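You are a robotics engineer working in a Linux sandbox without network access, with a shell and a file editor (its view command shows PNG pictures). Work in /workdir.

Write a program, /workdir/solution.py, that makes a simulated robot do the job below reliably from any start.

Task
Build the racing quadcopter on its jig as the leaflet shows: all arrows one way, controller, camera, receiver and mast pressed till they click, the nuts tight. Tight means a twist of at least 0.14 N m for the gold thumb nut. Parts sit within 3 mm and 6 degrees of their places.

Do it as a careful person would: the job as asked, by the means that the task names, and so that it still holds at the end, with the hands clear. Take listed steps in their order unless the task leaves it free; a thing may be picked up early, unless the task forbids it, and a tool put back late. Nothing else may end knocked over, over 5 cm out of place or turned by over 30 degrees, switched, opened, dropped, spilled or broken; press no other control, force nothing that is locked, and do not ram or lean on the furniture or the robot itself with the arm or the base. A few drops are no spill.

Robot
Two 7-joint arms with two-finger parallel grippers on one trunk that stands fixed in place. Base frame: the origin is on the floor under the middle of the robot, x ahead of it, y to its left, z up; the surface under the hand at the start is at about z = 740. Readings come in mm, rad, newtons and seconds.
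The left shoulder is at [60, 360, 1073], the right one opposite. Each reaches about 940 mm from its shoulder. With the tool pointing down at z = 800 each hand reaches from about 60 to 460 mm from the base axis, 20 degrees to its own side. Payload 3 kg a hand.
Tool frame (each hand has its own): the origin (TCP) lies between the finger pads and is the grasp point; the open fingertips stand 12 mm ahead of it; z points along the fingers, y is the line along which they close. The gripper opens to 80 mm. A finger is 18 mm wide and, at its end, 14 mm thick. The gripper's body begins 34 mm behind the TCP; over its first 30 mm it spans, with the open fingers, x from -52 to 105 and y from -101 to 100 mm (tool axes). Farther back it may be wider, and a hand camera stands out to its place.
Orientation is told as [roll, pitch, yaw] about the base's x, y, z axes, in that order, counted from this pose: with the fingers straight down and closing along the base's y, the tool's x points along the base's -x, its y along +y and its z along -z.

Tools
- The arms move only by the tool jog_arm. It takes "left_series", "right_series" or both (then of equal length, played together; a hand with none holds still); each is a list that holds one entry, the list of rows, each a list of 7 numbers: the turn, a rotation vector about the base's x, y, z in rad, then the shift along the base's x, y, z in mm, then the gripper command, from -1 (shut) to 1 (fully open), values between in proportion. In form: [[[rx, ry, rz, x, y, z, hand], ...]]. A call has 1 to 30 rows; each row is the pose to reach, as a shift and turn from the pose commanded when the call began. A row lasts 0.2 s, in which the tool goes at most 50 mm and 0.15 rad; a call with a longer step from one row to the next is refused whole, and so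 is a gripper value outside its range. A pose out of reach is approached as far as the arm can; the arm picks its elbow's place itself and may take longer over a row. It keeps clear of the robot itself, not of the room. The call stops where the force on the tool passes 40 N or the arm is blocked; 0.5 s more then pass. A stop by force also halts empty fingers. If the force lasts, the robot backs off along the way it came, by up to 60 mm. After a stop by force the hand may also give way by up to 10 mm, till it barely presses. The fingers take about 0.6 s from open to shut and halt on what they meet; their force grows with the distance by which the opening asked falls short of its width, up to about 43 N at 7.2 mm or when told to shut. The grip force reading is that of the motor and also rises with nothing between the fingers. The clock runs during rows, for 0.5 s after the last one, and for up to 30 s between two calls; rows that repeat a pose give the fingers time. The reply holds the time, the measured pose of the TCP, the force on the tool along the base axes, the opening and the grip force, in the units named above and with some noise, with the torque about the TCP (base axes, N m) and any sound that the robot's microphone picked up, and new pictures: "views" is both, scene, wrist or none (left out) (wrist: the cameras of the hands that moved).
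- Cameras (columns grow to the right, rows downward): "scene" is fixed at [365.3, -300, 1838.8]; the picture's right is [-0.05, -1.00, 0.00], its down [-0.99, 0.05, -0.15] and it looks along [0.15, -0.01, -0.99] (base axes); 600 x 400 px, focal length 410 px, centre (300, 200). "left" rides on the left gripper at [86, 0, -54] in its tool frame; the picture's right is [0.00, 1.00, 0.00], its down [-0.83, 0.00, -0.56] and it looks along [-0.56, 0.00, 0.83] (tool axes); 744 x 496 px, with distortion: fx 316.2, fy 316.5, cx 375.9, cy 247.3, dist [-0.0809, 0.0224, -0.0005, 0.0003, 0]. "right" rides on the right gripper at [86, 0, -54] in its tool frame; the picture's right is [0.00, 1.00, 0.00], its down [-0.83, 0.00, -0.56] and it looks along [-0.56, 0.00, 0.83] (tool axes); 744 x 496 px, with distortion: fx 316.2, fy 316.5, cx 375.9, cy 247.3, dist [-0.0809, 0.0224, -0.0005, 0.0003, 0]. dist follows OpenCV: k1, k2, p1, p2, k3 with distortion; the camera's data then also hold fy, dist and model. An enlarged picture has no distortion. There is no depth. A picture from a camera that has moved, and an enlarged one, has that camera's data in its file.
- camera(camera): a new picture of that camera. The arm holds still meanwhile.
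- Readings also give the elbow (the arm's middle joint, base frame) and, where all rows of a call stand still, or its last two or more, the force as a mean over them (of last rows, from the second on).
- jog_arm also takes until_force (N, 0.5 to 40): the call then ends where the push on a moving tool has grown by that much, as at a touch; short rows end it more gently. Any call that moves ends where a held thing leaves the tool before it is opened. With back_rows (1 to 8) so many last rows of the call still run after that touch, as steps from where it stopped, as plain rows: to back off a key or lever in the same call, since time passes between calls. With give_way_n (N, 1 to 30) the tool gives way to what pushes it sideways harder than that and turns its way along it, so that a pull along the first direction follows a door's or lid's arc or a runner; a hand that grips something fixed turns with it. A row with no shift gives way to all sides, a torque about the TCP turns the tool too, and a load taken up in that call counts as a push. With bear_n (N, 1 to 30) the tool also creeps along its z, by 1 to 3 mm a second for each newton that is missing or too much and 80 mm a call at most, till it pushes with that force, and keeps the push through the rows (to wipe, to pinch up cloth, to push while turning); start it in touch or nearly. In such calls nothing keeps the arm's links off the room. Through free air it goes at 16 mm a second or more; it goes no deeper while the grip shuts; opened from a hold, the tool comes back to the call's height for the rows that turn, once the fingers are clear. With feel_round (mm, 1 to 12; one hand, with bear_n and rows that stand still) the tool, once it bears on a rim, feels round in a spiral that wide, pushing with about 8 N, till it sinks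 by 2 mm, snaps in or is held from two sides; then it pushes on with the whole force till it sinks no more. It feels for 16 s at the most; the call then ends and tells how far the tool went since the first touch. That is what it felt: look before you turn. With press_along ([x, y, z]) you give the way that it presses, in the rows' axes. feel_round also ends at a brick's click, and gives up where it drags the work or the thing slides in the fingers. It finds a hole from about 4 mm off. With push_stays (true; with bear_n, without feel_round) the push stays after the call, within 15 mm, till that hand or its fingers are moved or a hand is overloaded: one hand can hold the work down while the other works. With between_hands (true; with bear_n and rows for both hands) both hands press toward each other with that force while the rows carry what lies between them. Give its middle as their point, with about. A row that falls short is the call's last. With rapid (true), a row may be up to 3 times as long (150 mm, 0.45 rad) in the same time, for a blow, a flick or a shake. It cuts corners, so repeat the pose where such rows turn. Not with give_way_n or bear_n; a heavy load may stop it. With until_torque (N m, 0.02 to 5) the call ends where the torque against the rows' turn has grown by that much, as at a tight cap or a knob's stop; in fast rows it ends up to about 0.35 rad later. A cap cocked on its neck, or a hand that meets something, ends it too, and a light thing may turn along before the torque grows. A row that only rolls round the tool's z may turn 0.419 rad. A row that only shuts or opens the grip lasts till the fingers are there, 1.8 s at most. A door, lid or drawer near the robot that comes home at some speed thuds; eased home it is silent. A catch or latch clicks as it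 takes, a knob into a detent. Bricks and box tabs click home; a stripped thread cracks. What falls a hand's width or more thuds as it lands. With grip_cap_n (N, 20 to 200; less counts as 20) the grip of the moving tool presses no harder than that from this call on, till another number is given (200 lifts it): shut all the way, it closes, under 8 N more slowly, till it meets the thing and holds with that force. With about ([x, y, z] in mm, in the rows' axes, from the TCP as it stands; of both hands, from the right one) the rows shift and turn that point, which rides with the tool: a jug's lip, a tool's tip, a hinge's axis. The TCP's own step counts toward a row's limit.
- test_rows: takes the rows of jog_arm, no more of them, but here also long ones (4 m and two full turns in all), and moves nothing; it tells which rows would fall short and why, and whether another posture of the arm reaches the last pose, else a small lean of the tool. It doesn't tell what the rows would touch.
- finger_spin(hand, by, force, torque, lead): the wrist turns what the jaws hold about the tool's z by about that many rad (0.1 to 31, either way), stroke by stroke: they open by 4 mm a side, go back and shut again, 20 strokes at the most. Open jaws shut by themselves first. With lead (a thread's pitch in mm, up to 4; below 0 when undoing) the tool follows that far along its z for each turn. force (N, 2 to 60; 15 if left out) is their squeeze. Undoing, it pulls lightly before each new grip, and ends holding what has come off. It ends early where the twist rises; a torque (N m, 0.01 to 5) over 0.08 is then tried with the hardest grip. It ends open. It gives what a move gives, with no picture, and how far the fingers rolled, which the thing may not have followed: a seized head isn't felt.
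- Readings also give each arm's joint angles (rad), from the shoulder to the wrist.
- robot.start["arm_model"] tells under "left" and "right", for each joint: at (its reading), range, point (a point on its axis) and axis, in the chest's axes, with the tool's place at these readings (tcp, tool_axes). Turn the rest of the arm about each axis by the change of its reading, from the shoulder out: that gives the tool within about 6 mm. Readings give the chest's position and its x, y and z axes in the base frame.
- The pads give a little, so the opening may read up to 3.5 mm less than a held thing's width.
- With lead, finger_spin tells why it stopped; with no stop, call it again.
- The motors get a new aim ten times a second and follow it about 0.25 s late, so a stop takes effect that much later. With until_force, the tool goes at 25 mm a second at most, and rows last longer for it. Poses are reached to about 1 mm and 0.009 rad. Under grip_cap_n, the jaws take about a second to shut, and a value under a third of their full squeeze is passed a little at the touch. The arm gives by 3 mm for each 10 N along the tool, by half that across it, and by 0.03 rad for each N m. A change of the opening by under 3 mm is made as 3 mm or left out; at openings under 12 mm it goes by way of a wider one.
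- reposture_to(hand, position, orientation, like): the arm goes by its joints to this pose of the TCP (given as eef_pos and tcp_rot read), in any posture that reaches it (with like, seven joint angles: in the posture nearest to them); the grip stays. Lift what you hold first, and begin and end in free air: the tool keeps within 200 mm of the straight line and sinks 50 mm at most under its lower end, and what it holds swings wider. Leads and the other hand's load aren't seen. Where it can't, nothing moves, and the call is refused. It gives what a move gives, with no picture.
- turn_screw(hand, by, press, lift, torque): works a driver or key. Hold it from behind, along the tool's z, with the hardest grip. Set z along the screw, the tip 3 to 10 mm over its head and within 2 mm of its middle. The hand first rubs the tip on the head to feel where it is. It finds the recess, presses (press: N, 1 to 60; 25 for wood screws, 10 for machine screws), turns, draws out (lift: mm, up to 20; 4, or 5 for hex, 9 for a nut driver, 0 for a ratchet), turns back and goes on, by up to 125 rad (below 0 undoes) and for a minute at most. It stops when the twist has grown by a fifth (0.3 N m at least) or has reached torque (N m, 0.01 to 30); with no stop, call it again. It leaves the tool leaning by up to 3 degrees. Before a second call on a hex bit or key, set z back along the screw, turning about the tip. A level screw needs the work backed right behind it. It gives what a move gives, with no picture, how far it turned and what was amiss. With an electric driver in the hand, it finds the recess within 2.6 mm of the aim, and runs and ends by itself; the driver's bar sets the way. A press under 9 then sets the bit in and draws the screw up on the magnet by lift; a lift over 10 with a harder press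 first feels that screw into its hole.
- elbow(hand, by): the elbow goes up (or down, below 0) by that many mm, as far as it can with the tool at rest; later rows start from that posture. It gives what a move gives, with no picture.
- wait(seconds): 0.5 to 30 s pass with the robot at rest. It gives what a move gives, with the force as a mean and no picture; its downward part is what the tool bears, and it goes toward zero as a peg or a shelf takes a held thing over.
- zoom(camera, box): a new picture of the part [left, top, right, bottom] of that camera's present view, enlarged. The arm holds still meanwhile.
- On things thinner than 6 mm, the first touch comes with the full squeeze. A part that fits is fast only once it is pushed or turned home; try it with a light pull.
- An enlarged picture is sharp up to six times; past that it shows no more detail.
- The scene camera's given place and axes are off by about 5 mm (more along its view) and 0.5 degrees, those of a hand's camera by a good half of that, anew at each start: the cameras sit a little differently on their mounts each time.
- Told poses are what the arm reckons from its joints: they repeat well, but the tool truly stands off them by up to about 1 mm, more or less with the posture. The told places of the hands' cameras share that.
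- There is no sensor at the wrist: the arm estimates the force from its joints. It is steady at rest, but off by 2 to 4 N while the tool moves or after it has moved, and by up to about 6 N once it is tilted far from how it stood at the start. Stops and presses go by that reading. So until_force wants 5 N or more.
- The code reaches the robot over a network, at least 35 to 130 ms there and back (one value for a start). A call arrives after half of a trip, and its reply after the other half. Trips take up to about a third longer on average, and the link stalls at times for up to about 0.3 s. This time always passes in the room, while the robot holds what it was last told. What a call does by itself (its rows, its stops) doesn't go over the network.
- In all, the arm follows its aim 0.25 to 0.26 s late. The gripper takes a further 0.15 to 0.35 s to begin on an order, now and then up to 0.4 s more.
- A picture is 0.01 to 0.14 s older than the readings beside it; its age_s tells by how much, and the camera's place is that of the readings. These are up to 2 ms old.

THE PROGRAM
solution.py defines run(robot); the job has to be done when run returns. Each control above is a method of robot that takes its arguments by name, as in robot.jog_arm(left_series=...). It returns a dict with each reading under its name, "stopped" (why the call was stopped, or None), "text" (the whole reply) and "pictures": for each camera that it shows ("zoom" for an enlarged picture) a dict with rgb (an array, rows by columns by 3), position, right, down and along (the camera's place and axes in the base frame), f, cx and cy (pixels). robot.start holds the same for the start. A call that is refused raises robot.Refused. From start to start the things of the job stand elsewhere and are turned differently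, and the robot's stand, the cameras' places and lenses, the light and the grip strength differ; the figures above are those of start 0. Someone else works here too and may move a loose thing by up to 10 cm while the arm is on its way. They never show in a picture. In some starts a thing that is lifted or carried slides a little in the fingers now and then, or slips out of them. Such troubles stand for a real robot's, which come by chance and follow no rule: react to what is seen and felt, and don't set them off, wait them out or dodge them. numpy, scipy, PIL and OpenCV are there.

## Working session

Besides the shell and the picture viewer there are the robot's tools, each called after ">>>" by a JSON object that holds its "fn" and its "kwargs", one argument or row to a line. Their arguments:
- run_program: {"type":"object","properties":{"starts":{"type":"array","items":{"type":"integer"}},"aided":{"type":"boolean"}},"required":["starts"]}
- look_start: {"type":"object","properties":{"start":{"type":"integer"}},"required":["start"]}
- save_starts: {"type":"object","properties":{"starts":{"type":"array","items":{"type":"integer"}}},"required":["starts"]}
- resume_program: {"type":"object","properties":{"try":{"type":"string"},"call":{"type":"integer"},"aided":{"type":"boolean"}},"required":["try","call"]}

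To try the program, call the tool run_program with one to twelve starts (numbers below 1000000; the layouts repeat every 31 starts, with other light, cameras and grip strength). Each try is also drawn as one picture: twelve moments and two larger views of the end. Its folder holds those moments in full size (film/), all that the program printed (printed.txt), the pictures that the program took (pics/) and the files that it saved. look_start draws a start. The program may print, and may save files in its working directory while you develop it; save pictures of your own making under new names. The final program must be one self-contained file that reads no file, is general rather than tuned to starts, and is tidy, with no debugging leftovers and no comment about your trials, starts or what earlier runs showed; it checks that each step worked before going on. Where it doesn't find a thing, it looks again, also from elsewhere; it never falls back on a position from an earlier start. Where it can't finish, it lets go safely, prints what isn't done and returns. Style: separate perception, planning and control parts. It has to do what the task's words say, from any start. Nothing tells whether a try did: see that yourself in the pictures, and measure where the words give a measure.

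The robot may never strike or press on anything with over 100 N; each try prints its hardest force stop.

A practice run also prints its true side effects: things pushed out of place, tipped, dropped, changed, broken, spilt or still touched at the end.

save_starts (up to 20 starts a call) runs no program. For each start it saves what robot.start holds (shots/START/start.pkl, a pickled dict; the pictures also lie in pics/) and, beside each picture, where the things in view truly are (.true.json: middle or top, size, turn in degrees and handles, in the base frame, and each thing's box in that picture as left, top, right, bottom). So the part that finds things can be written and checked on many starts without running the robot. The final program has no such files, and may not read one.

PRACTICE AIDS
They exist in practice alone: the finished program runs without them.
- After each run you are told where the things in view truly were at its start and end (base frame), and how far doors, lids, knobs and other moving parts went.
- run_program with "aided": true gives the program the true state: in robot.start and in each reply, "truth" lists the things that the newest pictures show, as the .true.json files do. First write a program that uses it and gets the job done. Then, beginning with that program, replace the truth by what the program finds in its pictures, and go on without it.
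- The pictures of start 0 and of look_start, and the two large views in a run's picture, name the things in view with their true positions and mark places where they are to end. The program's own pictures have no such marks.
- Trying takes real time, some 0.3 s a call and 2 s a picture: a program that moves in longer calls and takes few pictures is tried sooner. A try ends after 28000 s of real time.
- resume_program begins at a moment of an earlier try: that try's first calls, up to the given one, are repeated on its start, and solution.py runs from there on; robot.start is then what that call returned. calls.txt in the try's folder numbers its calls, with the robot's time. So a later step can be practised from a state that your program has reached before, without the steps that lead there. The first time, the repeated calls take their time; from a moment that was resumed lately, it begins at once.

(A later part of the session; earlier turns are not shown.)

```bash
cd /workdir; cat src/l_rig.py src/m_job.py
```

```text
# =====================================================================================
# Control, part 2: moving the arms about, and looking for things
# =====================================================================================

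STATIONS = {  # for each round of looking: the camera's place from the jig, how steeply it looks down, and its turn
    "right": [[(-220, -230, 80, 0), (30, -240, 65, 0), (10, 0, 65, 0), (-220, 30, 80, 0)],
              [(-280, -120, 88, 0), (-100, -240, 75, -35), (90, -230, 58, -20), (-90, 60, 75, 20)]],
    "left": [[(-220, 390, 80, 0), (-110, 220, 68, 0), (10, 400, 65, 0)],
             [(-270, 280, 88, 0), (-100, 430, 75, -25), (70, 330, 58, 0)]]}


class Unfinished(Exception):
    """The job cannot go on."""


class OutOfReach(Unfinished):
    """There is no way to take a part, for now."""


class Rig:
    """The two arms. One works while the other one is parked, and an empty hand travels open."""

    def __init__(self, robot, world):
        self.hands = {side: Hand(robot, side) for side in PARKS}
        left, right = (hand.arm for hand in self.hands.values())
        self.planners = {"left": Planner(world, left, right), "right": Planner(world, right, left)}
        self.working = self.hands["left"]

    def lift_clear(self, hand, least=0.0):
        planner = self.planners[hand.side]
        heights = [planner.hover(hand.pose, width, hand.load, least)[2, 3] - hand.pose[2, 3]
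                   for width in ([hand.width] if hand.load else [hand.width, (hand.width + FULLY_OPEN) / 2, FULLY_OPEN])]
        if max(heights) > 0.5:
            hand.go(raised(hand.pose, max(heights)))

    def travel(self, hand, *poses):
        """Takes the hand to the first pose, in free air, in a stance that suits the others. Returns whether it got there."""
        if self.working not in (None, hand):
            self.park()
        self.working = hand
        self.lift_clear(hand)
        if not hand.load and hand.opening < FULLY_OPEN:
            hand.grip(FULLY_OPEN)
        stops = self.planners[hand.side].route(hand.pose, hand.joints, poses, hand.width, hand.load)
        stopped = stops and any(hand.swing(*stop) for stop in stops)
        if stopped or not stops:  #dev
            log.say("travel", hand.side, stopped and hand.stopped or stopped or "no route", hand.pose[:3, 3].round(), poses[0][:3, 3].round())  #dev
        if stopped:
            hand.hold_still(3)
        return bool(stops) and not stopped

    def park(self):
        hand = self.working
        for _ in range(3):
            if self.working is None or self.travel(hand, PARKS[hand.side]):
                self.working = None
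                return
            hand.go(raised(hand.pose, 40))
        raise Unfinished(f"the {hand.side} arm finds no way back")


class Scout:
    """Takes pictures, and keeps the world up to date with them."""

    def __init__(self, rig, world):
        self.rig, self.world = rig, world

    def look_from(self, hand, place, elevation, yaw=0.0, leeway=180):
        """A picture from that place of the camera, or from so much nearer; None if the hand cannot get there."""
        planner, back = self.rig.planners[hand.side], unit((hand.arm.shoulder - place) * [1, 1, 0])
        pose = turn(z=yaw) @ turn(y=elevation + np.arcsin((TOOL_DOWN @ hand.mount)[2, 2])) @ TOOL_DOWN
        for distance in range(0, leeway + 1, 20):
            pose[:3, 3] = place + distance * back - pose[:3, :3] @ hand.mount[:3, 3]
            if hand.arm.stretch(pose) < EASY_STRETCH and planner.reaches(pose):
                if planner.headroom([pose], FULLY_OPEN, None)[0] < 0 and self.rig.travel(hand, pose):
                    hand.hold_still()
                    return hand.look()
        return None

    def look_at(self, place, count=2):
        """Up to so many pictures of a place on the table, from different sides."""
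        views, bearings = [], []
        tall = [thing for thing in self.world.things
                if thing.high[2] > place[2] + 35 and norm((thing.middle - place)[:2]) > thing.shape.radius / 2]
        for hand in sorted(self.rig.hands.values(),
                           key=lambda hand: norm((place - hand.arm.shoulder)[:2]) - 150 * (hand is self.rig.working)):
            ahead = np.arctan2(*(place - hand.arm.shoulder)[1::-1])
            for elevation, aside in itertools.product((68, 56, 44), (-20, 20, 0, -50, 50)):
                bearing = ahead + aside * DEG
                eye = place - apply(turn(z=bearing) @ turn(y=elevation * DEG), (250, 0, 0))
                hidden = any(thing.shape.hides(apply(inverse(thing.pose), [place + 15 * UP]), apply(inverse(thing.pose), eye), 8)[0]
                             for thing in tall)
                if len(views) < count and not hidden and all(abs(bearing - other) > 0.3 for other in bearings):
                    view = self.look_from(hand, eye, elevation * DEG, bearing, 0)
                    views, bearings = (views + [view], bearings + [bearing]) if view else (views, bearings)
            if views:
                break
        return views

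    def tour(self, hand, number):
        """Pictures of the hand's side of the table, each with the tool's pose."""
        shots = []
        for x, y, elevation, yaw in STATIONS[hand.side][number]:
            view = self.look_from(hand, self.world.jig.middle + [x, y, 330], elevation * DEG, yaw * DEG)
            shots += [(hand.pose, view)] if view else []
        return shots

    def find_jig(self):
        world, hand, views = self.world, self.rig.hands["right"], []
        ahead = hand.arm.shoulder * [1, 1, 0] + [440, 140, world.level + 340]
        world.jig = Thing("jig", shift(*ahead[:2] + [150, 0], world.level), 1.0)
        for y in (0, 170, -130):
            views += filter(None, [self.look_from(hand, ahead + [0, y, 0], 65 * DEG)])
            entry = find_wooden("jig", views, world.level, world.jig.middle)
            log("jig", entry.pose[:3, 3], entry.score)  #dev
            if entry.score > 0.55:
                world.jig.put(entry.pose, 1.0)
                return world.things.append(world.jig)
        raise Unfinished("the jig is not to be seen")

    def survey(self):
        """Finds the jig, sets the cameras right by it and by the fingers, and then finds everything else."""
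        world, hands, shots, finger_views = self.world, list(self.rig.hands.values()), [], []
        self.find_jig()
        for number, hand in enumerate(hands):
            own = self.tour(hand, 0)
            finger_views.append(mount_from_fingers(hand.look(apply(hand.pose, FINGERS.corners * 1.1)), hand.pose))
            hand.mount, hand.neutral = finger_views[-1].camera, table_colour([view.rgb for _, view in own])
            shots += [(number, tool, view) for tool, view in own]
        views = [view for _, _, view in shots]

        def remount():
            for number, tool, view in shots:
                view.camera, view.neutral, view.mask = tool @ hands[number].mount, hands[number].neutral, None

        remount()
        pose = find_wooden("jig", views, world.level, world.jig.middle).pose
        (hands[0].mount, hands[1].mount), pose = calibrate([hand.mount for hand in hands], finger_views, shots, pose)
        world.jig.put(flat(*pose[:3, 3], yaw_of(pose)), 0.3)
        world.level = pose[2, 3]
        remount()
        find_everything(world, views)
        log("missing", KIT - Counter(thing.kind for thing in world.things), [(t.kind, t.middle.round()) for t in world.things if t.kind not in KIT], world.walls)  #dev
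        for kind in self.missing_kinds():
            self.follow_hints(kind, 1)
        if self.missing_kinds():
            self.look_around(1)
        log.dump(world)  #dev

    def missing_kinds(self):
        return [kind for kind in SEARCH_ORDER if self.world.missing(kind)]

    def look_around(self, number):
        hands = sorted(self.rig.hands.values(), key=lambda hand: hand is not self.rig.working)
        self.take_stock([view for hand in hands for _, view in self.tour(hand, number)])

    def follow_hints(self, kind, wanted):
        """Takes a closer look at doubtful finds of a kind, as long as so many of it are missing."""
        for _ in range(3):
            hint = max((hint for hint in self.world.hints if hint.kind == kind), key=lambda hint: hint.score, default=None)
            if hint and self.world.missing(kind) >= wanted:
                self.take_stock(self.look_at(apply(hint.pose, SHAPES[kind].middle)))
                self.world.hints = [other for other in self.world.hints if norm(other.pose[:3, 3] - hint.pose[:3, 3]) > 40]

    def search(self, kind, near=None):
        """Looks for a part until one more of its kind is known: round the place given, at doubtful finds, all over."""
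        missing = self.world.missing(kind)
        if near is not None:
            top = self.world.heights(near[None, :2], ROOMY, [thing for thing in self.world.fixed() if thing.kind != "leaflet"])
            self.take_stock(self.look_at(np.r_[near[:2], min(top[0], self.world.level + 70)], 3))
        for number in (1, 0):
            self.follow_hints(kind, missing)
            if self.world.missing(kind) >= missing:
                self.look_around(number)
        self.follow_hints(kind, missing)

    def take_stock(self, views):
        """Forgets the parts that are no longer where they were, and looks for all that are missing."""
        gone = [thing for thing in self.world.loose() if missed_in(views, thing, self.world)]
        self.world.things = self.world.others(*gone)
        log("stock", "gone", [thing.kind for thing in gone], "missing", self.missing_kinds())  #dev
        find_parts(self.world, views, self.missing_kinds(), tumbled=True)

    def find_again(self, thing, near):
        log("find again", thing.kind, near.round())  #dev
        self.world.things = self.world.others(thing)
        self.search(thing.kind, near)

    def inspect(self, hand, thing):
        """Measures a part, and those beside it, from close by. Returns whether it is still there."""
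        hand.hold_still()
        view = hand.look(np.vstack([thing.middle + box(-38, 38, -38, 38, 0, 0), apply(thing.pose, thing.shape.corners * 1.15)]))
        pose, score = close_fit(self.world, thing, view)
        log("inspect", thing.kind, round(score, 2), step_between(thing.pose, pose) * [1, 1, 1, 57, 57, 57])  #dev
        if score < SURE:
            return False
        thing.put(pose, 0.4)
        for other in self.world.loose():
            if other.doubt > 1 and norm(other.middle - thing.middle) < 60 + other.shape.radius:
                if view.sees(apply(other.pose, other.shape.points)).mean() > 0.7:
                    pose, score = close_fit(self.world, other, view)
                    if score > SURE + 0.1:
                        other.put(pose, 0.8)
        return True

    def measure_load(self, hand, view=None):
        """Measures how the part lies in the fingers, and returns whether that is much as it was thought to be.

        A part that cannot be made out counts as held askew.
        """
        load = hand.load
        if load.pinch.skew:
            return True
        view = view or hand.look(apply(hand.pose @ load.hold, load.thing.shape.corners * 1.3))
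        measured, score = held_fit(view, hand.pose, load)
        hand.load = measured if score > 0.4 else load._replace(pinch=load.pinch._replace(skew=True))
        points = part_points(load.thing.kind)
        return norm(apply(hand.load.hold, points) - apply(load.hold, points)).max() < 3 + load.thing.shape.radius / 25

    def finds_seated(self, hand, seat):
        """Whether a part shows on its seat, from where the hand is or else from farther off."""
        home = self.world.jig.pose @ seat.pose
        hand.hold_still()
        view = hand.look(apply(home, np.vstack([SHAPES[seat.kind].corners * 1.15, box(-35, 35, -35, 35, 0, 0)])))
        return is_seated(self.world, seat, view) or any(
            is_seated(self.world, seat, view) for view in self.look_at(apply(home, SHAPES[seat.kind].middle)))
# =====================================================================================
# Control, part 3: handling one part
# =====================================================================================

NUT_TORQUE, NUT_LEAD = 0.22, 0.8
STANDS_PROUD = {None: 2.0, "click": 3.5, "thread": 6.2}  # how high over its seat a part may come to rest, by fastening
NUDGES = (0.0, 0.0, 0.015, -0.015)  # how far the part is turned from where it seems to fit, at each try


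class Handler:
    def __init__(self, rig, scout, tactics):
        self.rig, self.scout, self.tactics, self.world = rig, scout, tactics, scout.world

    def approach(self, thing, goal, at_once):
        """Brings a hand to where it sees the part from close by, and returns it; None if there is no way to take it."""
        starts = {side: hand.pose for side, hand in self.rig.hands.items()}
        for side, grasp, _ in itertools.islice(self.tactics.moves(thing, goal, at_once, starts), 6):
            viewpoint = self.rig.planners[side].viewpoint(grasp.pose)
            if self.rig.travel(self.rig.hands[side], viewpoint, grasp.pose):
                return self.rig.hands[side]
        return None

    def take(self, hand, thing, goal, at_once):
        """Picks up the part in front of the hand. Returns the move that it made, or None if the hand is still empty."""
        if not self.scout.inspect(hand, thing):
            log.say("not there", thing.kind, thing.middle.round())  #dev
            return self.scout.find_again(thing, thing.middle)
        for move in itertools.islice(self.tactics.moves(thing, goal, at_once, {hand.side: hand.pose}), 6):
            above = self.rig.planners[hand.side].hover(move.grasp.pose, FULLY_OPEN, None)
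            if self.rig.travel(hand, above, move.grasp.pose):
                log("take", thing.kind, hand.side, "direct" if move.direct else "skew" if move.grasp.pinch.skew else "relay", np.round(move.grasp.pinch.point), round(move.grasp.cost, 2), move.grasp.pose[:3, 3], round(np.arcsin(move.grasp.pose[2, 0]) / DEG), round(heading_of(move.grasp.pose) / DEG), round(hand.arm.stretch(move.grasp.pose)))  #dev
                self.world.misses[thing.kind, move.grasp.pinch.axis, move.grasp.pinch.width] += 1
                if self.pinch(hand, thing, move.grasp):
                    self.world.misses.clear()
                    hand.creep(raised(hand.pose, 12), 4)
                    self.rig.lift_clear(hand, 20)
                    self.scout.measure_load(hand)
                    return move
                hand.go(raised(hand.pose, above[2, 3] - hand.pose[2, 3]))
                return self.scout.take_stock([hand.look()])
        return None

    def pinch(self, hand, thing, grasp):
        """Lowers the fingers round the part and shuts them. Returns whether they hold it."""
        height, pinch = grasp.pose[2, 3], grasp.pinch
        feel = "plate" in thing.kind and finger_rise(self.world, grasp.pose[None], grasp.opening, self.world.others(thing))[0] > -1.5
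        hand.grip(grasp.opening)
        if hand.touch(raised(grasp.pose, 3), 5, 9, 0) or hand.touch(raised(grasp.pose, -4 * feel), 1.0, 5, height + 1.5):
            if hand.pose[2, 3] > height + 2:
                log.say("bumped", thing.kind, (hand.pose - grasp.pose)[:3, 3])  #dev
                return False
            hand.creep(raised(hand.pose, 1.1), 2)
        elif feel:
            hand.creep(grasp.pose, 2)
        load = load_of(thing, hand.pose, pinch)
        hand.grip(0.0)
        log("gripped", hand.width, round(pinch.width, 1))  #dev
        if not (7 if pinch.skew else max(1, pinch.width - 4.5)) < hand.width < pinch.width + 2.5 + 6 * pinch.skew:
            log.say("missed", thing.kind, hand.width)  #dev
            hand.grip(grasp.opening)
            return False
        hand.load, hand.least_width = load, 7 if pinch.skew else max(1, hand.width - 4.5)
        return True

    def let_go(self, hand, opening, pose, doubt):
        thing, hand.load = hand.load.thing, None
        hand.grip(opening)
        thing.put(pose, doubt)
        hand.creep(raised(hand.pose, 10), 4)
        self.rig.lift_clear(hand)

    def carry(self, hand, plan):
        """Takes the load above the first tool pose of a plan that the arm gets to, and returns the plan's entry.

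        An entry is (tool pose, least height above it, anything else, later tool poses). The plan is made anew if the part slides.
        """
        for _ in range(4):
            for entry in itertools.islice(plan(), 10):
                above = self.rig.planners[hand.side].hover(entry[0], hand.width + 1.5, hand.load, entry[1])
                if self.rig.travel(hand, above, entry[0], *entry[3:]):
                    break
            else:
                return None
            hold = hand.load.hold
            if self.scout.measure_load(hand):
                return entry[0], entry[0] @ hold, entry[2]
        return None

    def set_down(self, hand, goal, avoid=()):
        """Puts the load on a free spot of the table."""
        thing, entry = hand.load.thing, self.carry(hand, lambda: ((tool, 10, pose) for tool, pose in self.tactics.ways_to_be_rid_of(
            hand.side, hand.load, hand.pose, goal, avoid)))
        if entry is None:
            raise Unfinished(f"there is no place to set the {thing.kind} down")
        tool, planned, rest = entry
        log("set down", thing.kind, rest[:3, 3], round(np.arcsin(tool[2, 0]) / DEG), round(heading_of(tool) / DEG))  #dev
        sunk = lowest(thing.shape, planned) - lowest(thing.shape, tool @ hand.load.hold)
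        floor = tool[2, 3] + sunk
        if not hand.touch(raised(tool, sunk + 3), 4, 7, 0):
            hand.touch(raised(tool, sunk - 0.4), 1.2, 6, floor + 1.5)
        load = hand.load
        self.let_go(hand, opening_for(load), rest, 2.0)
        if load.pinch.skew:
            self.scout.find_again(thing, thing.middle)

    def draw_near(self, hand, target):
        """Draws a far part toward the robot with the end of the motor arm in the hand."""
        things = self.world.others(target, hand.load.thing)
        entry = self.carry(hand, lambda: ((stroke.start, 25, stroke.pull, shift(*stroke.pull) @ stroke.start)
                                          for stroke in self.tactics.strokes(target, hand.load, things)))
        if entry:
            _, hoe, pull = entry
            tool = hoe @ inverse(hand.load.hold)
            log("stroke", target.kind, target.middle.round(), pull.round(), round(np.arcsin(hoe[2, 0]) / DEG), round(hand.arm.stretch(tool)))  #dev
            hand.creep(raised(tool, 15), 5)
            if hand.touch(tool, 3, 6, 0):
                tool = raised(tool, hand.pose[2, 3] - tool[2, 3] + 1.5)
            hand.creep(shift(*pull) @ tool, 6, until_force=12)
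            target.put(shift(*(hand.pose - tool)[:2, 3]) @ target.pose, 10.0)
            hand.creep(shift(*-6 * unit(pull) + 12 * UP) @ hand.pose, 4)
        self.set_down(hand, self.tactics.last_seat(hand.load.thing), [target])
        if entry:
            self.scout.find_again(target, target.middle)

    def line_up(self, hand, seat, tool):
        """Measures the load and the build in one picture from just over the pins. Returns the tool's pose for the seat."""
        shape = hand.load.thing.shape
        hand.creep(raised(tool, seat.entry + 6), 5, until_force=9)
        hand.hold_still()
        corners, home = shape.corners * 1.15, self.world.jig.pose @ seat.pose
        view = hand.look(np.vstack([apply(hand.pose @ hand.load.hold, corners), apply(home, corners),
                                    apply(home, box(-35, 35, -35, 35, 0, 0))]))
        self.scout.measure_load(hand, view)
        home = build_fit(self.world, view.behind([(shape, hand.pose @ hand.load.hold)])).pose @ seat.pose
        if seat.kind in ROUND:
            home = home @ turn(z=wrap(heading_of(hand.pose) - heading_of(home @ inverse(hand.load.hold))))
        return home @ inverse(hand.load.hold)

    def lower(self, hand, seat, tool, feel):
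        """Lowers the load over its pins, feeling round for them if need be and allowed. Returns whether it went down."""
        proud = tool[2, 3] + STANDS_PROUD[seat.fastening]
        for height in (4.0, 2.2, 0.8):
            hand.creep(raised(tool, seat.entry + height), 3)
        hand.sounds = ""
        if not hand.touch(raised(tool, seat.entry - 4), 1.0, 6, proud):
            hand.touch(raised(tool, -2.5), 3, 9, proud)
        elif feel and hand.pose[2, 3] > proud:
            hand.jog(np.zeros((2, 6)), bear_n=9, feel_round=3)
            log.say("felt", seat.kind, (hand.pose - tool)[:3, 3], hand.stopped)  #dev
            tool[:2, 3] = hand.pose[:2, 3]
        log("  down", step_between(tool, hand.pose) * [1, 1, 1, 57, 57, 57], hand.force)  #dev
        return hand.pose[2, 3] < proud

    def press_home(self, hand, tool):
        """Presses the load, harder each time, and returns whether it clicked."""
        for force in (27, 31, 34):
            if not hand.sounds:
                hand.creep(raised(tool, -14), 1.5, until_force=force)
                log("  pressed", step_between(tool, hand.pose) * [1, 1, 1, 57, 57, 57], hand.force, hand.sounds)  #dev
        return bool(hand.sounds)

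    def tighten(self, hand):
        """Runs the nut down its thread, and returns whether it is tight. If not, the fingers hold it again."""
        load, hand.load, tight = hand.load, None, False
        for _ in range(SPINS):
            hand.use("finger_spin", by=25, force=15, torque=NUT_TORQUE, lead=NUT_LEAD)
            log("  spun", hand.pose[:3, 3], hand.stopped)  #dev
            tight = "torque asked for" in (hand.stopped or "")
            if tight:
                break
        tight = tight or SPINS < 3  #dev
        if not tight:
            hand.grip(0.0)
        hand.load = load
        return tight

    def fit(self, hand, seat):
        """Brings the load over its pins, lowers it onto them and makes it fast; if that fails, sets it aside."""
        world, thing, planner = self.world, hand.load.thing, self.rig.planners[hand.side]
        for tool, opening in itertools.islice(self.tactics.seat_poses(seat, hand.load, hand.pose), 6):
            above = planner.hover(raised(tool, seat.entry), hand.width + 1.5, hand.load)
            if self.rig.travel(hand, above, tool):
                break
        else:
            return self.set_down(hand, seat)
        home = world.jig.pose @ seat.pose
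        for number, nudge in enumerate(NUDGES):
            tool = moved(self.line_up(hand, seat, tool), [0, 0, 0, 0, 0, nudge])
            seated = shift(*(home - tool @ hand.load.hold)[:3, 3]) @ tool
            if hand.load.pinch.skew or hand_rise(world, seated[None], opening, world.others(thing))[0] > 2:
                log.say("slid too far", seat.kind)  #dev
                break
            tool = moved(tool, np.r_[OFFSET, 0, 0, 0, 0])  #dev
            if self.lower(hand, seat, tool, number > 0 or any(OFFSET)):
                if seat.fastening is None or (self.press_home(hand, tool) if seat.fastening == "click" else self.tighten(hand)):
                    self.let_go(hand, opening, home, 0.0)
                    if seat.fastening or self.scout.finds_seated(hand, seat):
                        thing.seat = seat
                        return log("SEATED", seat.kind)  #dev
                    else:
                        log.say("not seated", seat.kind)  #dev
                        self.scout.find_again(thing, thing.middle)
                    return None
            log.say("no entry", seat.kind, round(hand.pose[2, 3] - tool[2, 3], 1))  #dev
            hand.creep(raised(hand.pose, tool[2, 3] + seat.entry + 4 - hand.pose[2, 3]), 4)
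        self.rig.lift_clear(hand, 10)
        return self.set_down(hand, seat)


# =====================================================================================
# Control, part 4: the order of work
# =====================================================================================

TABLE_LEVEL = 740.0  # roughly; the jig's pictures tell it better


class Job:
    def __init__(self, robot):
        self.world = World(TABLE_LEVEL)
        log.world = self.world  #dev
        self.rig = Rig(robot, self.world)
        self.scout, self.tactics = Scout(self.rig, self.world), Tactics(self.world, self.rig.planners)
        self.handler = Handler(self.rig, self.scout, self.tactics)
        self.tidied = Counter()

    def advance(self, thing, goal, at_once, waiting=()):
        """One step toward using a part for its goal or, if not at once, toward having it ready on a free spot.

        Waiting are the parts for whose sake this is done.
        """
        cover = [other for other in self.world.loose() if other not in (thing, *waiting) and other.lies_on(thing)]
        hand = None if cover else self.handler.approach(thing, goal, at_once)
        if hand is None:
            return self.make_way(thing, cover, (*waiting, thing))
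        place = thing.middle
        try:
            move = self.handler.take(hand, thing, goal, at_once)
            if move and move.direct:
                (self.handler.draw_near if isinstance(goal, Thing) else self.handler.fit)(hand, goal)
            elif move:
                self.handler.set_down(hand, goal, waiting)
        except Dropped:
            log.say("dropped", thing.kind, hand.pose[:3, 3].round())  #dev
            hand.load = None
            self.scout.find_again(thing, np.r_[hand.pose[:2, 3], self.world.level])
        if "plate" in thing.kind and self.scout.missing_kinds():
            self.scout.take_stock(self.scout.look_at(place))
        return None

    def make_way(self, thing, cover, waiting):
        """One step toward getting at a part: moves another one aside, or draws it nearer with a motor arm."""
        tactics, hoes = self.tactics, [hoe for hoe in self.world.loose(*HOES) if hoe not in waiting]
        blockers = cover or [other for other in tactics.pinch_blockers(thing) or [] if other not in waiting]
        if not blockers and hoes:
            blockers = tactics.stroke_blockers(thing)
        log("blocked", thing.kind, thing.middle.round(), blockers and [other.kind for other in blockers])  #dev
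        if blockers is None or len(waiting) > 4 or not (blockers or hoes) or set(blockers) & set(waiting):
            raise OutOfReach(f"the {thing.kind} cannot be reached")
        if blockers:
            other = min(blockers, key=lambda other: other.middle[0])
            return self.advance(other, tactics.last_seat(other), False, waiting)
        start = self.rig.hands[tactics.nearest_side(thing)].pose
        hoe = min(hoes, key=lambda hoe: norm(hoe.middle - thing.middle) + 500 * tactics.awkward(hoe)
                  - 1000 * any(tactics.direct_moves(hoe, thing, start)))
        return self.advance(hoe, thing, True, waiting)

    def tidy(self, seat):
        """Moves those parts to free spots that lie on the jig, or that would be hard to take at their turn."""
        while True:
            things = [thing for thing in self.world.loose() if self.tidied[thing.kind] < 6 + 3 * KIT[thing.kind] and (
                thing.reaches_over(self.world.jig) and thing.kind != seat.kind or self.tactics.awkward(thing))]
            if not things:
                return
            thing = min(things, key=lambda thing: thing.middle[0])
            self.tidied[thing.kind] += 1
            log("tidy", thing.kind, thing.middle.round())  #dev
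            with contextlib.suppress(OutOfReach):
                self.advance(thing, self.tactics.last_seat(thing), False)

    def fill(self, seat):
        home, tried = (self.world.jig.pose @ seat.pose)[:3, 3], Counter()
        for _ in range(14):
            self.tidy(seat)
            if not self.world.loose(seat.kind):
                self.scout.search(seat.kind)
            if not self.world.loose(seat.kind):
                raise Unfinished(f"no {seat.kind} is to be seen")
            thing = min(self.world.loose(seat.kind), key=lambda thing: norm(thing.middle - home) + 60 * tried[thing])
            tried[thing] += 1
            self.advance(thing, seat, True)
            if self.world.occupant(seat):
                return
        raise Unfinished(f"the {seat.kind} does not go onto its place")

    def withdraw(self):
        """Lowers whatever a hand still holds until it meets something, lets go, and parks the hand."""
        hand = self.rig.working
        if hand and hand.load:
            load, hand.load = hand.load, None
            hand.touch(raised(hand.pose, self.world.level - hand.pose[2, 3]), 6, 6, 0)
            hand.grip(opening_for(load))
        with contextlib.suppress(Unfinished):
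            self.rig.park()


def run(robot):
    job = Job(robot)
    try:
        job.scout.survey()
        for seat in SEATS[:LIMIT]:
            job.fill(seat)
    except Unfinished as trouble:
        print(f"Stopped: {trouble}. Not fitted: {', '.join(seat.kind for seat in job.world.open_seats())}.")
    job.withdraw()
```

```bash
cd /workdir; cat src/i_grasp.py src/j_tactics.py
```

```text
# =====================================================================================
# Planning, part 3: grasps, ways to let go, and strokes that draw a far part nearer
# =====================================================================================

Grasp = namedtuple("Grasp", "pose opening pinch firm roomy cost")
Release = namedtuple("Release", "turns cost pose rest")
Stroke = namedtuple("Stroke", "start pull cost")
LEANS = np.array([0, 15, -15, 28, -26, -34, 40, 49, 55]) * DEG  # about the closing line; above zero the camera goes up
LEAN_AT_RELEASE = {"standoff": 9 * DEG, "mast": 9 * DEG, "nut": 15 * DEG, "camera": 20 * DEG, "receiver": 20 * DEG,
                   "controller": 30 * DEG, "power board": 30 * DEG}
HOES = ("orange arm", "white arm")


def tool_frame(across, ahead):
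    pose = np.eye(4)
    ahead = unit(ahead - (ahead @ across) * across)
    pose[:3, :3] = np.c_[cross(across, ahead), across, ahead]
    return pose


def pinch_poses(pose, pinch):
    """Each way to set the fingers at this pinch of a part: the tool's pose, its lean, whether it is square on, and
    the slope of the line between the two faces."""
    point, upright = apply(pose, pinch.point), pose[2, 2] > 0.85
    lines = np.outer((1, -1), unit(np.array(pinch.axis, float))) if pinch.axis else at_height(circle(0, 0, 1, 24), 0)
    for across in lines @ pose[:3, :3].T:
        if abs(across[2]) > (0.45 if pinch.axis or upright else 0.14):
            continue
        if upright:
            yield shift(*point) @ tool_frame(across, -pose[:3, 2]) @ shift(z=pinch.sink - 12), 0.0, True, across[2]
        for closing in [unit(across * [1, 1, 0])] * int(abs(across[2]) < 0.27) + [across] * int(abs(across[2]) > 0.14):
            for lean in LEANS[int(pose[2, 2] > 0.9995):]:
                inset = shift(4.5 * np.clip(lean / 0.5, -1, 1), 0, pinch.sink * (1 - 0.3 * abs(lean)) - 12)
                yield shift(*point) @ tool_frame(closing, -UP) @ turn(y=lean) @ inset, lean, False, across[2]


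def skew_pinches(thing):
    """Pinches along every level line through a small part that is not round from above."""
    if thing.shape.radius > 45 or thing.kind in ROUND and abs(thing.pose[2, 2]) > 0.7:
        return []
    middle = np.r_[thing.shape.solids[0].middle[:2], thing.shape.middle[2]]
    points, pinches = part_points(thing.kind) - middle, []
    for line in at_height(circle(0, 0, 1, 24)[:12], 0):
        along, aside = np.array([line, cross(UP, line)]) @ thing.pose[:3, :3]
        extent = points[np.abs(points @ aside) < 11] @ along
        point = middle + along * (extent.max() + extent.min()) / 2
        pinches.append(Pinch(tuple(point), tuple(along), np.ptp(extent), 5, 0.8, 2.5, True))
    return pinches


def grasps(world, thing, things, pinches):
    """The grasps at these pinches of a part at which the hand touches none of these things, cheapest first."""
    found, spare = [], 0 if "plate" in thing.kind else 1
    for pinch in pinches:
        options = list(pinch_poses(thing.pose, pinch))
        if not options:
            continue
        poses = np.array([option[0] for option in options])
        slants = np.array([option[3] for option in options]) - poses[:, 2, 1]
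        limit = (apply(thing.pose, pinch.point)[2] - placed(poses, PAD[PAD[:, 1] == 0])[..., 2].min(1)
                 - np.abs(slants) * pinch.width / 2 - pinch.least + 1e-6)
        misses = world.misses[thing.kind, pinch.axis, pinch.width]
        shut = np.maximum(finger_rise(world, poses, pinch.width, things) + spare, palm_rise(world, poses, things + [thing]))
        todo = np.flatnonzero(shut < limit)
        for play, price in ((13, 0.0), (7.5, 0.5)):
            opening = min(pinch.width + play, FULLY_OPEN)
            if not len(todo):
                break
            rise = np.maximum(shut[todo], finger_rise(world, poses[todo], opening, things + [thing]) + spare).clip(0)
            fits = rise < limit[todo]
            chosen, rise, todo = todo[fits], rise[fits], todo[~fits]
            if not len(chosen):
                continue
            final = poses[chosen].copy()
            final[:, 2, 3] += rise
            palm = placed(final, PALM_POINTS[::3])
            roomy = palm_rise(world, final, things, ROOMY) < 0
            price = price + 0.5 * (finger_rise(world, final, opening, things, WIDE) > 1) + 0.5 * ~roomy
            price = price + 1.5 * ((world.clutter_at(palm) > palm[..., 2]).sum(1) > 2)
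            for pose, index, room, extra in zip(final, chosen, roomy, price + rise / 8 + 1.5 * misses):
                _, lean, square, _ = options[index]
                firm = square and pinch.cost < 1 and misses < 2
                found.append(Grasp(pose, opening, pinch, firm, room, pinch.cost + abs(lean) * 1.5 + extra))
    return sorted(found, key=lambda grasp: grasp.cost)


def load_of(thing, tool, pinch):
    """The load as the fingers leave it when they shut at that pinch: square between their pads."""
    hold = inverse(tool) @ thing.pose
    point = apply(hold, pinch.point)
    if pinch.axis:
        line = hold[:3, :3] @ unit(np.array(pinch.axis, float))
        spin = cross(line * np.sign(line[1]), ACROSS) * ([0, 0, 1] if "plate" in thing.kind else 1)
    else:
        spin = cross(hold[:3, 2], hold[:3, 2] * [1, 0, 1])
    hold = shift(*point * [1, 0, 1]) @ turn(*spin) @ shift(*-point) @ hold
    if thing.kind == "standoff" and hold[2, 2] > 0:  # its two ends are alike
        hold = hold @ shift(z=30) @ turn(x=np.pi)
    return Load(thing, hold, pinch)


def seat_options(world, seat, load):
    """The ways to bring a part to its seat, as (cost, tool pose, opening at which to let go), cheapest first."""
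    spins = np.linspace(0, 2 * np.pi, 24, endpoint=False) if seat.kind in ROUND else [0]
    poses = np.array([world.jig.pose @ seat.pose @ turn(z=spin) @ inverse(load.hold) for spin in spins])
    things, width = world.fixed() + world.to_come(seat), load.pinch.width
    shut, options = hand_rise(world, poses, width, things), {}
    for play, price in ((5, 1.0), (8, 0.4), (13, 0.0)):
        opening = min(width + play, FULLY_OPEN)
        rise = np.maximum(shut, finger_rise(world, poses, opening, things))
        price = price + 0.5 * (finger_rise(world, poses, opening, things, WIDE) > 0.5)
        options.update({k: (price[k], poses[k], opening) for k in np.flatnonzero(rise < 0.6)})
    return sorted(options.values(), key=lambda option: option[0])


@functools.cache
def turns_to_upright(kind):
    """For each rest of a part, how many times it has to be set down anew until it stands upright."""
    ups = [rest[2, :3] for rest in rests(kind)]
    lines = [unit(np.array(pinch.axis or ALONG, float)) for pinch in PINCHES[kind]]
    counts = [0] + [4] * (len(ups) - 1)
    for _, (a, b) in itertools.product(range(3), itertools.permutations(range(len(ups)), 2)):
        if ups[a] @ ups[b] > -0.3 and any(abs(line @ ups[a]) < 0.3 and abs(line @ ups[b]) < 0.3 for line in lines):
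            counts[a] = min(counts[a], counts[b] + 1)
    return counts


def opening_for(load):
    return min(load.pinch.width + 9, FULLY_OPEN)


def releases(level, load):
    """The ways to set the load down at the origin of a bare table, best first. A skew load keeps its side down."""
    kind, found = load.thing.kind, []
    hand = np.vstack([finger_points(opening_for(load))[::2], PALM_POINTS[::3]])
    margins = np.where(hand[:, 2] < -33, 3.0, 0.2)
    for number, rest in enumerate(rests(kind)):
        if kind in ROUND and number:
            down = inverse(load.hold)[:2, 2]
            rest = rest @ turn(z=np.arctan2(-rest[2, 1], -rest[2, 0]) - np.arctan2(down[1], down[0]))
        tool = rest @ inverse(load.hold)
        if abs(tool[2, 1]) > 0.45 or load.pinch.skew and number != rest_of(kind, load.thing.pose):
            continue
        for lean in np.arange(0, LEAN_AT_RELEASE.get(kind, 6 * DEG) + 1e-6, 3 * DEG):
            pose = turn(*tool[:3, 1] * lean * np.sign(cross(tool[:3, 2], -UP) @ tool[:3, 1])) @ rest
            pose = raised(pose, -lowest(load.thing.shape, pose))
            drop = max(0.0, (margins - apply(pose @ inverse(load.hold), hand)[:, 2]).max())
            if drop < (2.5 if load.thing.shape.radius < 50 else 7) and (pose @ inverse(load.hold))[2, 2] < -0.35:
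                found.append(Release(turns_to_upright(kind)[number], 4 * lean + drop / 3, raised(pose, level + drop), raised(rest, level)))
                break
    return sorted(found, key=lambda release: release[:2])


def free_spots(world, thing, shoulders, avoid):
    """Places on the bare table, within easy reach from these shoulders, that have room for a part; best first."""
    jig, pitch = world.jig.middle, 5.0
    places = np.stack(np.mgrid[jig[0] - 340:jig[0] + 150:pitch, jig[1] - 420:jig[1] + 520:pitch], -1)
    taken = world.heights(places, WIDE, world.others(thing)) > world.level + 1
    taken |= world.clutter_at(places) > world.level + 1
    taken |= (np.abs(places - jig[:2]) < np.abs(world.jig.high - jig)[:2] + 15).all(-1)
    room = distance_transform_edt(np.pad(~taken, 1))[1:-1, 1:-1] * pitch
    reach = np.array([norm(places - shoulder[:2]) for shoulder in shoulders])
    cost = (-np.minimum(room - 0.8 * thing.shape.radius, 40) / 12 + np.maximum(reach.max(0) - 660, 0) / 30 + np.maximum(420 - reach.min(0), 0) / 30
            + norm(places - thing.middle[:2]) / 600 + norm(places - jig[:2]) / 400)
    for out, distance in world.walls:
        cost += np.maximum(130 - distance + places @ out[:2], 0) / 30
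    for other in avoid:
        cost += np.maximum(150 + thing.shape.radius / 2 - norm(places - other.middle[:2]), 0) / 15
    cost[(room < min(thing.shape.radius, 34) + 4) | (reach.max(0) > 780)] = np.inf
    spots = []
    while len(spots) < 16 and np.isfinite(cost.min()):
        spots.append(places[np.unravel_index(cost.argmin(), cost.shape)])
        cost[norm(places - spots[-1]) < 35] = np.inf
    return spots


def is_hoe(load):
    """Whether a motor arm is held by its motor so that its bar slopes away from the hand."""
    bar = -load.hold[:3, 0]
    return load.thing.kind in HOES and bar[2] > 0.4 and abs(bar[1]) < 0.55 and inverse(load.hold)[0, 3] > 80


def strokes(world, load, target, shoulder, things):
    """The ways to lower the bar's end behind a far part and to draw that toward the shoulder, cheapest first."""
    home, points, found = np.arctan2(*(shoulder - target.middle)[1::-1]), apply(target.pose, part_points(target.kind)), []
    bar, tip = apply(load.hold, part_points(load.thing.kind)), SHAPES[load.thing.kind].corners[:, 0].min()
    aims = [apply(target.pose, pinch.point) for pinch in PINCHES[target.kind] if pinch.cost < 1][:3 if target.shape.radius > 50 else 1]
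    for aim, aside in itertools.product(aims, (0, 10, -10, 20, -20, 30, -30, 42, -42)):
        frame = flat(*aim[:2], target.low[2], home + aside * DEG)
        pulls = np.arange(8, 121, 8)
        path = world.heights(points[:, :2] + pulls[:, None, None] * frame[:2, 0], WIDE, things).max(1) < target.low[2] + 1
        length = pulls[np.cumprod(path) > 0].max(initial=0) - 12
        band = apply(inverse(frame), points)
        band = band[np.abs(band[:, 1]) < 10]
        for slope in np.array([38, 32, 26, 21]) * DEG if length > 30 else []:
            behind = (band[:, 0] - (band[:, 2] + 0.5) / np.tan(slope)).min() - 2
            start = frame @ shift(behind, 0, 2.5) @ turn(y=-slope) @ shift(-tip) @ inverse(load.hold)
            poses = np.array([shift(*frame[:3, 0] * pull) @ start for pull in np.linspace(0, length + 6, 12)])
            clear = (hand_rise(world, poses, load.pinch.width, things, WIDE) < -2) & (world.rise(placed(poses, bar), WIDE, things) < -1)
            pull = (length + 6) * (np.cumprod(clear).sum() - 1) / 11
            if pull > 35 and hand_rise(world, poses[:1], load.pinch.width, [target], WIDE)[0] < -2:
                found.append(Stroke(start, pull * frame[:3, 0], abs(aside) / 40 - 3 * slope - pull / 40))
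    return sorted(found, key=lambda stroke: stroke.cost)
# =====================================================================================
# Planning, part 4: what to do next with a part.
# A goal is what the part is wanted for: a seat to fill, or a far part to draw nearer with it.
# =====================================================================================

Move = namedtuple("Move", "side grasp direct")  # direct: in this grasp the part can serve its goal at once
EASY_STRETCH = 688.0


def turn_between(start, end):
    return norm(step_between(start, end)[3:])


class Tactics:
    def __init__(self, world, planners):
        self.world, self.planners, self.verdicts = world, planners, {}

    def nearest_side(self, thing):
        return min(self.planners, key=lambda side: norm(thing.middle - self.planners[side].arm.shoulder))

    def side_for(self, goal):
        return self.nearest_side(goal) if isinstance(goal, Thing) else "right"

    def last_seat(self, thing):
        return self.world.open_seats(thing.kind)[-1]

    def strain(self, side, pose):
        return max(0.0, self.planners[side].arm.stretch(pose) - EASY_STRETCH) / 10

    def easy(self, side, grasp):
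        return grasp.roomy and self.strain(side, grasp.pose) == 0

    def can_take(self, side, grasp):
        """Whether the arm gets to the grasp, to the place above it, and to the place from which it looks at it."""
        planner = self.planners[side]
        if not planner.reaches(grasp.pose):
            return False
        poses = planner.viewpoint(grasp.pose), planner.hover(grasp.pose, FULLY_OPEN, None)
        return poses[0] is not None and planner.reaches(*poses, grasp.pose)

    def all_grasps(self, thing, things):
        """Pairs of side and grasp that are not plainly too far; the skew ones come last."""
        for pinches in (PINCHES[thing.kind], skew_pinches(thing)):
            for grasp, side in itertools.product(grasps(self.world, thing, things, pinches), ("right", "left")):
                if self.planners[side].arm.stretch(grasp.pose) < WRIST_REACH:
                    yield side, grasp

    def seat_poses(self, seat, load, start):
        """The (tool pose, opening to let go) pairs with which the right hand can seat the load, best first."""
        options = seat_options(self.world, seat, load)
        options.sort(key=lambda option: option[0] + 0.1 * turn_between(start, option[1]) + 0.15 * abs(heading_of(option[1])))
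        return ((pose, opening) for _, pose, opening in options if self.planners["right"].reaches(pose))

    def strokes(self, target, load, things):
        """The strokes on a far part that the nearer arm can make with this load, best first."""
        side = self.nearest_side(target)
        planner = self.planners[side]
        options = strokes(self.world, load, target, planner.arm.shoulder, things)
        options.sort(key=lambda stroke: stroke.cost + self.strain(side, stroke.start))
        return (stroke for stroke in options
                if planner.reaches(stroke.start, raised(stroke.start, 40), shift(*stroke.pull) @ stroke.start))

    def serves(self, thing, grasp, goal):
        load = load_of(thing, grasp.pose, grasp.pinch)
        if isinstance(goal, Thing):
            return is_hoe(load) and any(self.strokes(goal, load, self.world.others(thing, goal)))
        return grasp.firm and any(self.seat_poses(goal, load, grasp.pose))

    def first_release(self, thing, grasp):
        load = load_of(thing, grasp.pose, grasp.pinch)
        return next(iter(releases(self.world.level, load)), None)

    def promising(self, thing, goal, things):
        """Whether a part that lay there could next be used for the goal, or at least be turned toward upright."""
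        side, turns = self.side_for(goal), turns_to_upright(thing.kind)[rest_of(thing.kind, thing.pose)]
        for grasp in grasps(self.world, thing, things, PINCHES[thing.kind]):
            if self.easy(side, grasp):
                release = turns and self.first_release(thing, grasp)
                useful = release and release.turns < turns if turns else self.serves(thing, grasp, goal)
                if useful and self.can_take(side, grasp):
                    return True
        return False

    def set_downs(self, side, load, start, goal, avoid=(), picky=True):
        """Tool poses at which to let go of the load, each with the part's pose then; if picky, one nearer to its goal."""
        world, thing, planner = self.world, load.thing, self.planners[side]
        things = world.others(thing)
        later = things + ([] if isinstance(goal, Thing) else world.to_come(goal))
        spots = free_spots(world, thing, [planner.arm.shoulder, self.planners[self.side_for(goal)].arm.shoulder], avoid)
        for release, spot in itertools.product(releases(world.level, load)[:2], spots):
            ahead = heading_of(start) - heading_of(release.pose @ inverse(load.hold))
            frames = np.array([flat(*spot, 0, ahead + k * np.pi / 6) for k in sorted(range(-6, 6), key=abs)])
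            tools, points = frames @ release.pose @ inverse(load.hold), placed(frames @ release.rest, part_points(thing.kind))
            free = world.heights(points[..., :2], ROOMY, things).max(1) < world.level + 1
            free &= (world.clutter_at(points) > world.level + 1).mean(1) < 0.1
            free &= hand_rise(world, tools, opening_for(load), things, WIDE) < 0.6
            usable = ((tool, frame @ release.rest) for frame, tool in zip(frames[free], tools[free])
                      if self.strain(side, tool) == 0 and planner.reaches(tool, raised(tool, 80))
                      and (not picky or self.promising(Thing(thing.kind, frame @ release.rest, 2.0), goal, later)))
            yield from itertools.islice(usable, 2)

    def ways_to_be_rid_of(self, side, load, start, goal, avoid):
        """Set-downs that bring the load nearer to its goal, then any others, and last the place that it came from."""
        for picky in (True, False):
            yield from itertools.islice(self.set_downs(side, load, start, goal, avoid, picky), 4)
        tool = load.thing.pose @ inverse(load.hold)
        rise = max(0.0, hand_rise(self.world, tool[None], load.pinch.width, self.world.others(load.thing))[0])
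        if rise < 6:
            yield raised(tool, rise), load.thing.pose

    def direct_moves(self, thing, goal, start):
        side, options = self.side_for(goal), grasps(self.world, thing, self.world.others(thing), PINCHES[thing.kind])
        for grasp in sorted(options, key=lambda grasp: self.effort(side, grasp, start)):
            if self.strain(side, grasp.pose) < 3 and self.serves(thing, grasp, goal) and self.can_take(side, grasp):
                yield Move(side, grasp, True)

    def effort(self, side, grasp, start):
        return (grasp.cost + 0.25 * turn_between(start, grasp.pose) + 0.1 * abs(heading_of(grasp.pose))
                + self.strain(side, grasp.pose) + 0.3 * (side == "left"))

    def moves(self, thing, goal, at_once, starts):
        """The ways to take a part with the hands that stand at these starts, best first."""
        if at_once and self.side_for(goal) in starts:
            yield from self.direct_moves(thing, goal, starts[self.side_for(goal)])
        ranked = []
        for side, grasp in self.all_grasps(thing, self.world.others(thing)):
            release = side in starts and self.first_release(thing, grasp)
            if release:
                ranked.append((10 * release.turns + release.cost + self.effort(side, grasp, starts[side]), side, grasp))
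        reachable = (entry for entry in sorted(ranked, key=lambda entry: entry[0]) if self.can_take(*entry[1:]))
        for _, side, grasp in itertools.islice(reachable, 12):
            load = load_of(thing, grasp.pose, grasp.pinch)
            if any(self.set_downs(side, load, grasp.pose, goal)):
                yield Move(side, grasp, False)

    def awkward(self, thing):
        """Whether a part would be hard to take, if it stayed where it is until its turn."""
        place = thing.kind, *np.round(thing.middle / 4)
        if place not in self.verdicts:
            later = self.world.fixed() + self.world.to_come(self.last_seat(thing))
            self.verdicts[place] = not any(self.easy(side, grasp) and self.can_take(side, grasp)
                                           for side, grasp in self.all_grasps(thing, later))
        return self.verdicts[place]

    def fewest_in_the_way(self, thing, ways):
        """The loose parts that block that one of the ways which has the fewest; a way is a test for one part."""
        near = [other for other in self.world.loose() if other is not thing and norm(other.middle - thing.middle) < 330]
        return min(([other for other in near if blocks(other)] for blocks in itertools.islice(ways, 25)), key=len, default=None)

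    def pinch_blockers(self, thing):
        """The loose parts that keep the hands from a part; None if no hand would reach it even without them."""
        return self.fewest_in_the_way(thing, (
            lambda other, grasp=grasp: hand_rise(self.world, grasp.pose[None], grasp.opening, [other])[0] > 0.05
            for side, grasp in self.all_grasps(thing, self.world.fixed())
            if self.planners[side].reaches(grasp.pose)))

    def stroke_blockers(self, target):
        """The loose parts that are in the way of drawing a far part nearer; None if it cannot be done anyhow."""
        hoe = Thing(HOES[0], np.eye(4), 0.0)
        pinch = PINCHES[hoe.kind][-1]
        loads = [load_of(hoe, pose, pinch) for pose, lean, _, _ in pinch_poses(hoe.pose, pinch) if round(lean / DEG) in (-34, 49, 55)]

        def blocks(other, stroke, load):
            shares = np.linspace(0, min(1, 70 / norm(stroke.pull)), 8)[:, None, None]
            points = np.vstack([apply(target.pose, part_points(target.kind)) + UP, apply(stroke.start, np.vstack(
                [apply(load.hold, part_points(hoe.kind)), finger_points(pinch.width), PALM_POINTS]))]) + shares * stroke.pull
            return (other.heights(points, WIDE + 2) > points[..., 2] - 3).any()

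        return self.fewest_in_the_way(target, (
            functools.partial(blocks, stroke=stroke, load=load) for load in filter(is_hoe, loads)
            for stroke in itertools.islice(self.strokes(target, load, self.world.fixed()), 12)))
```

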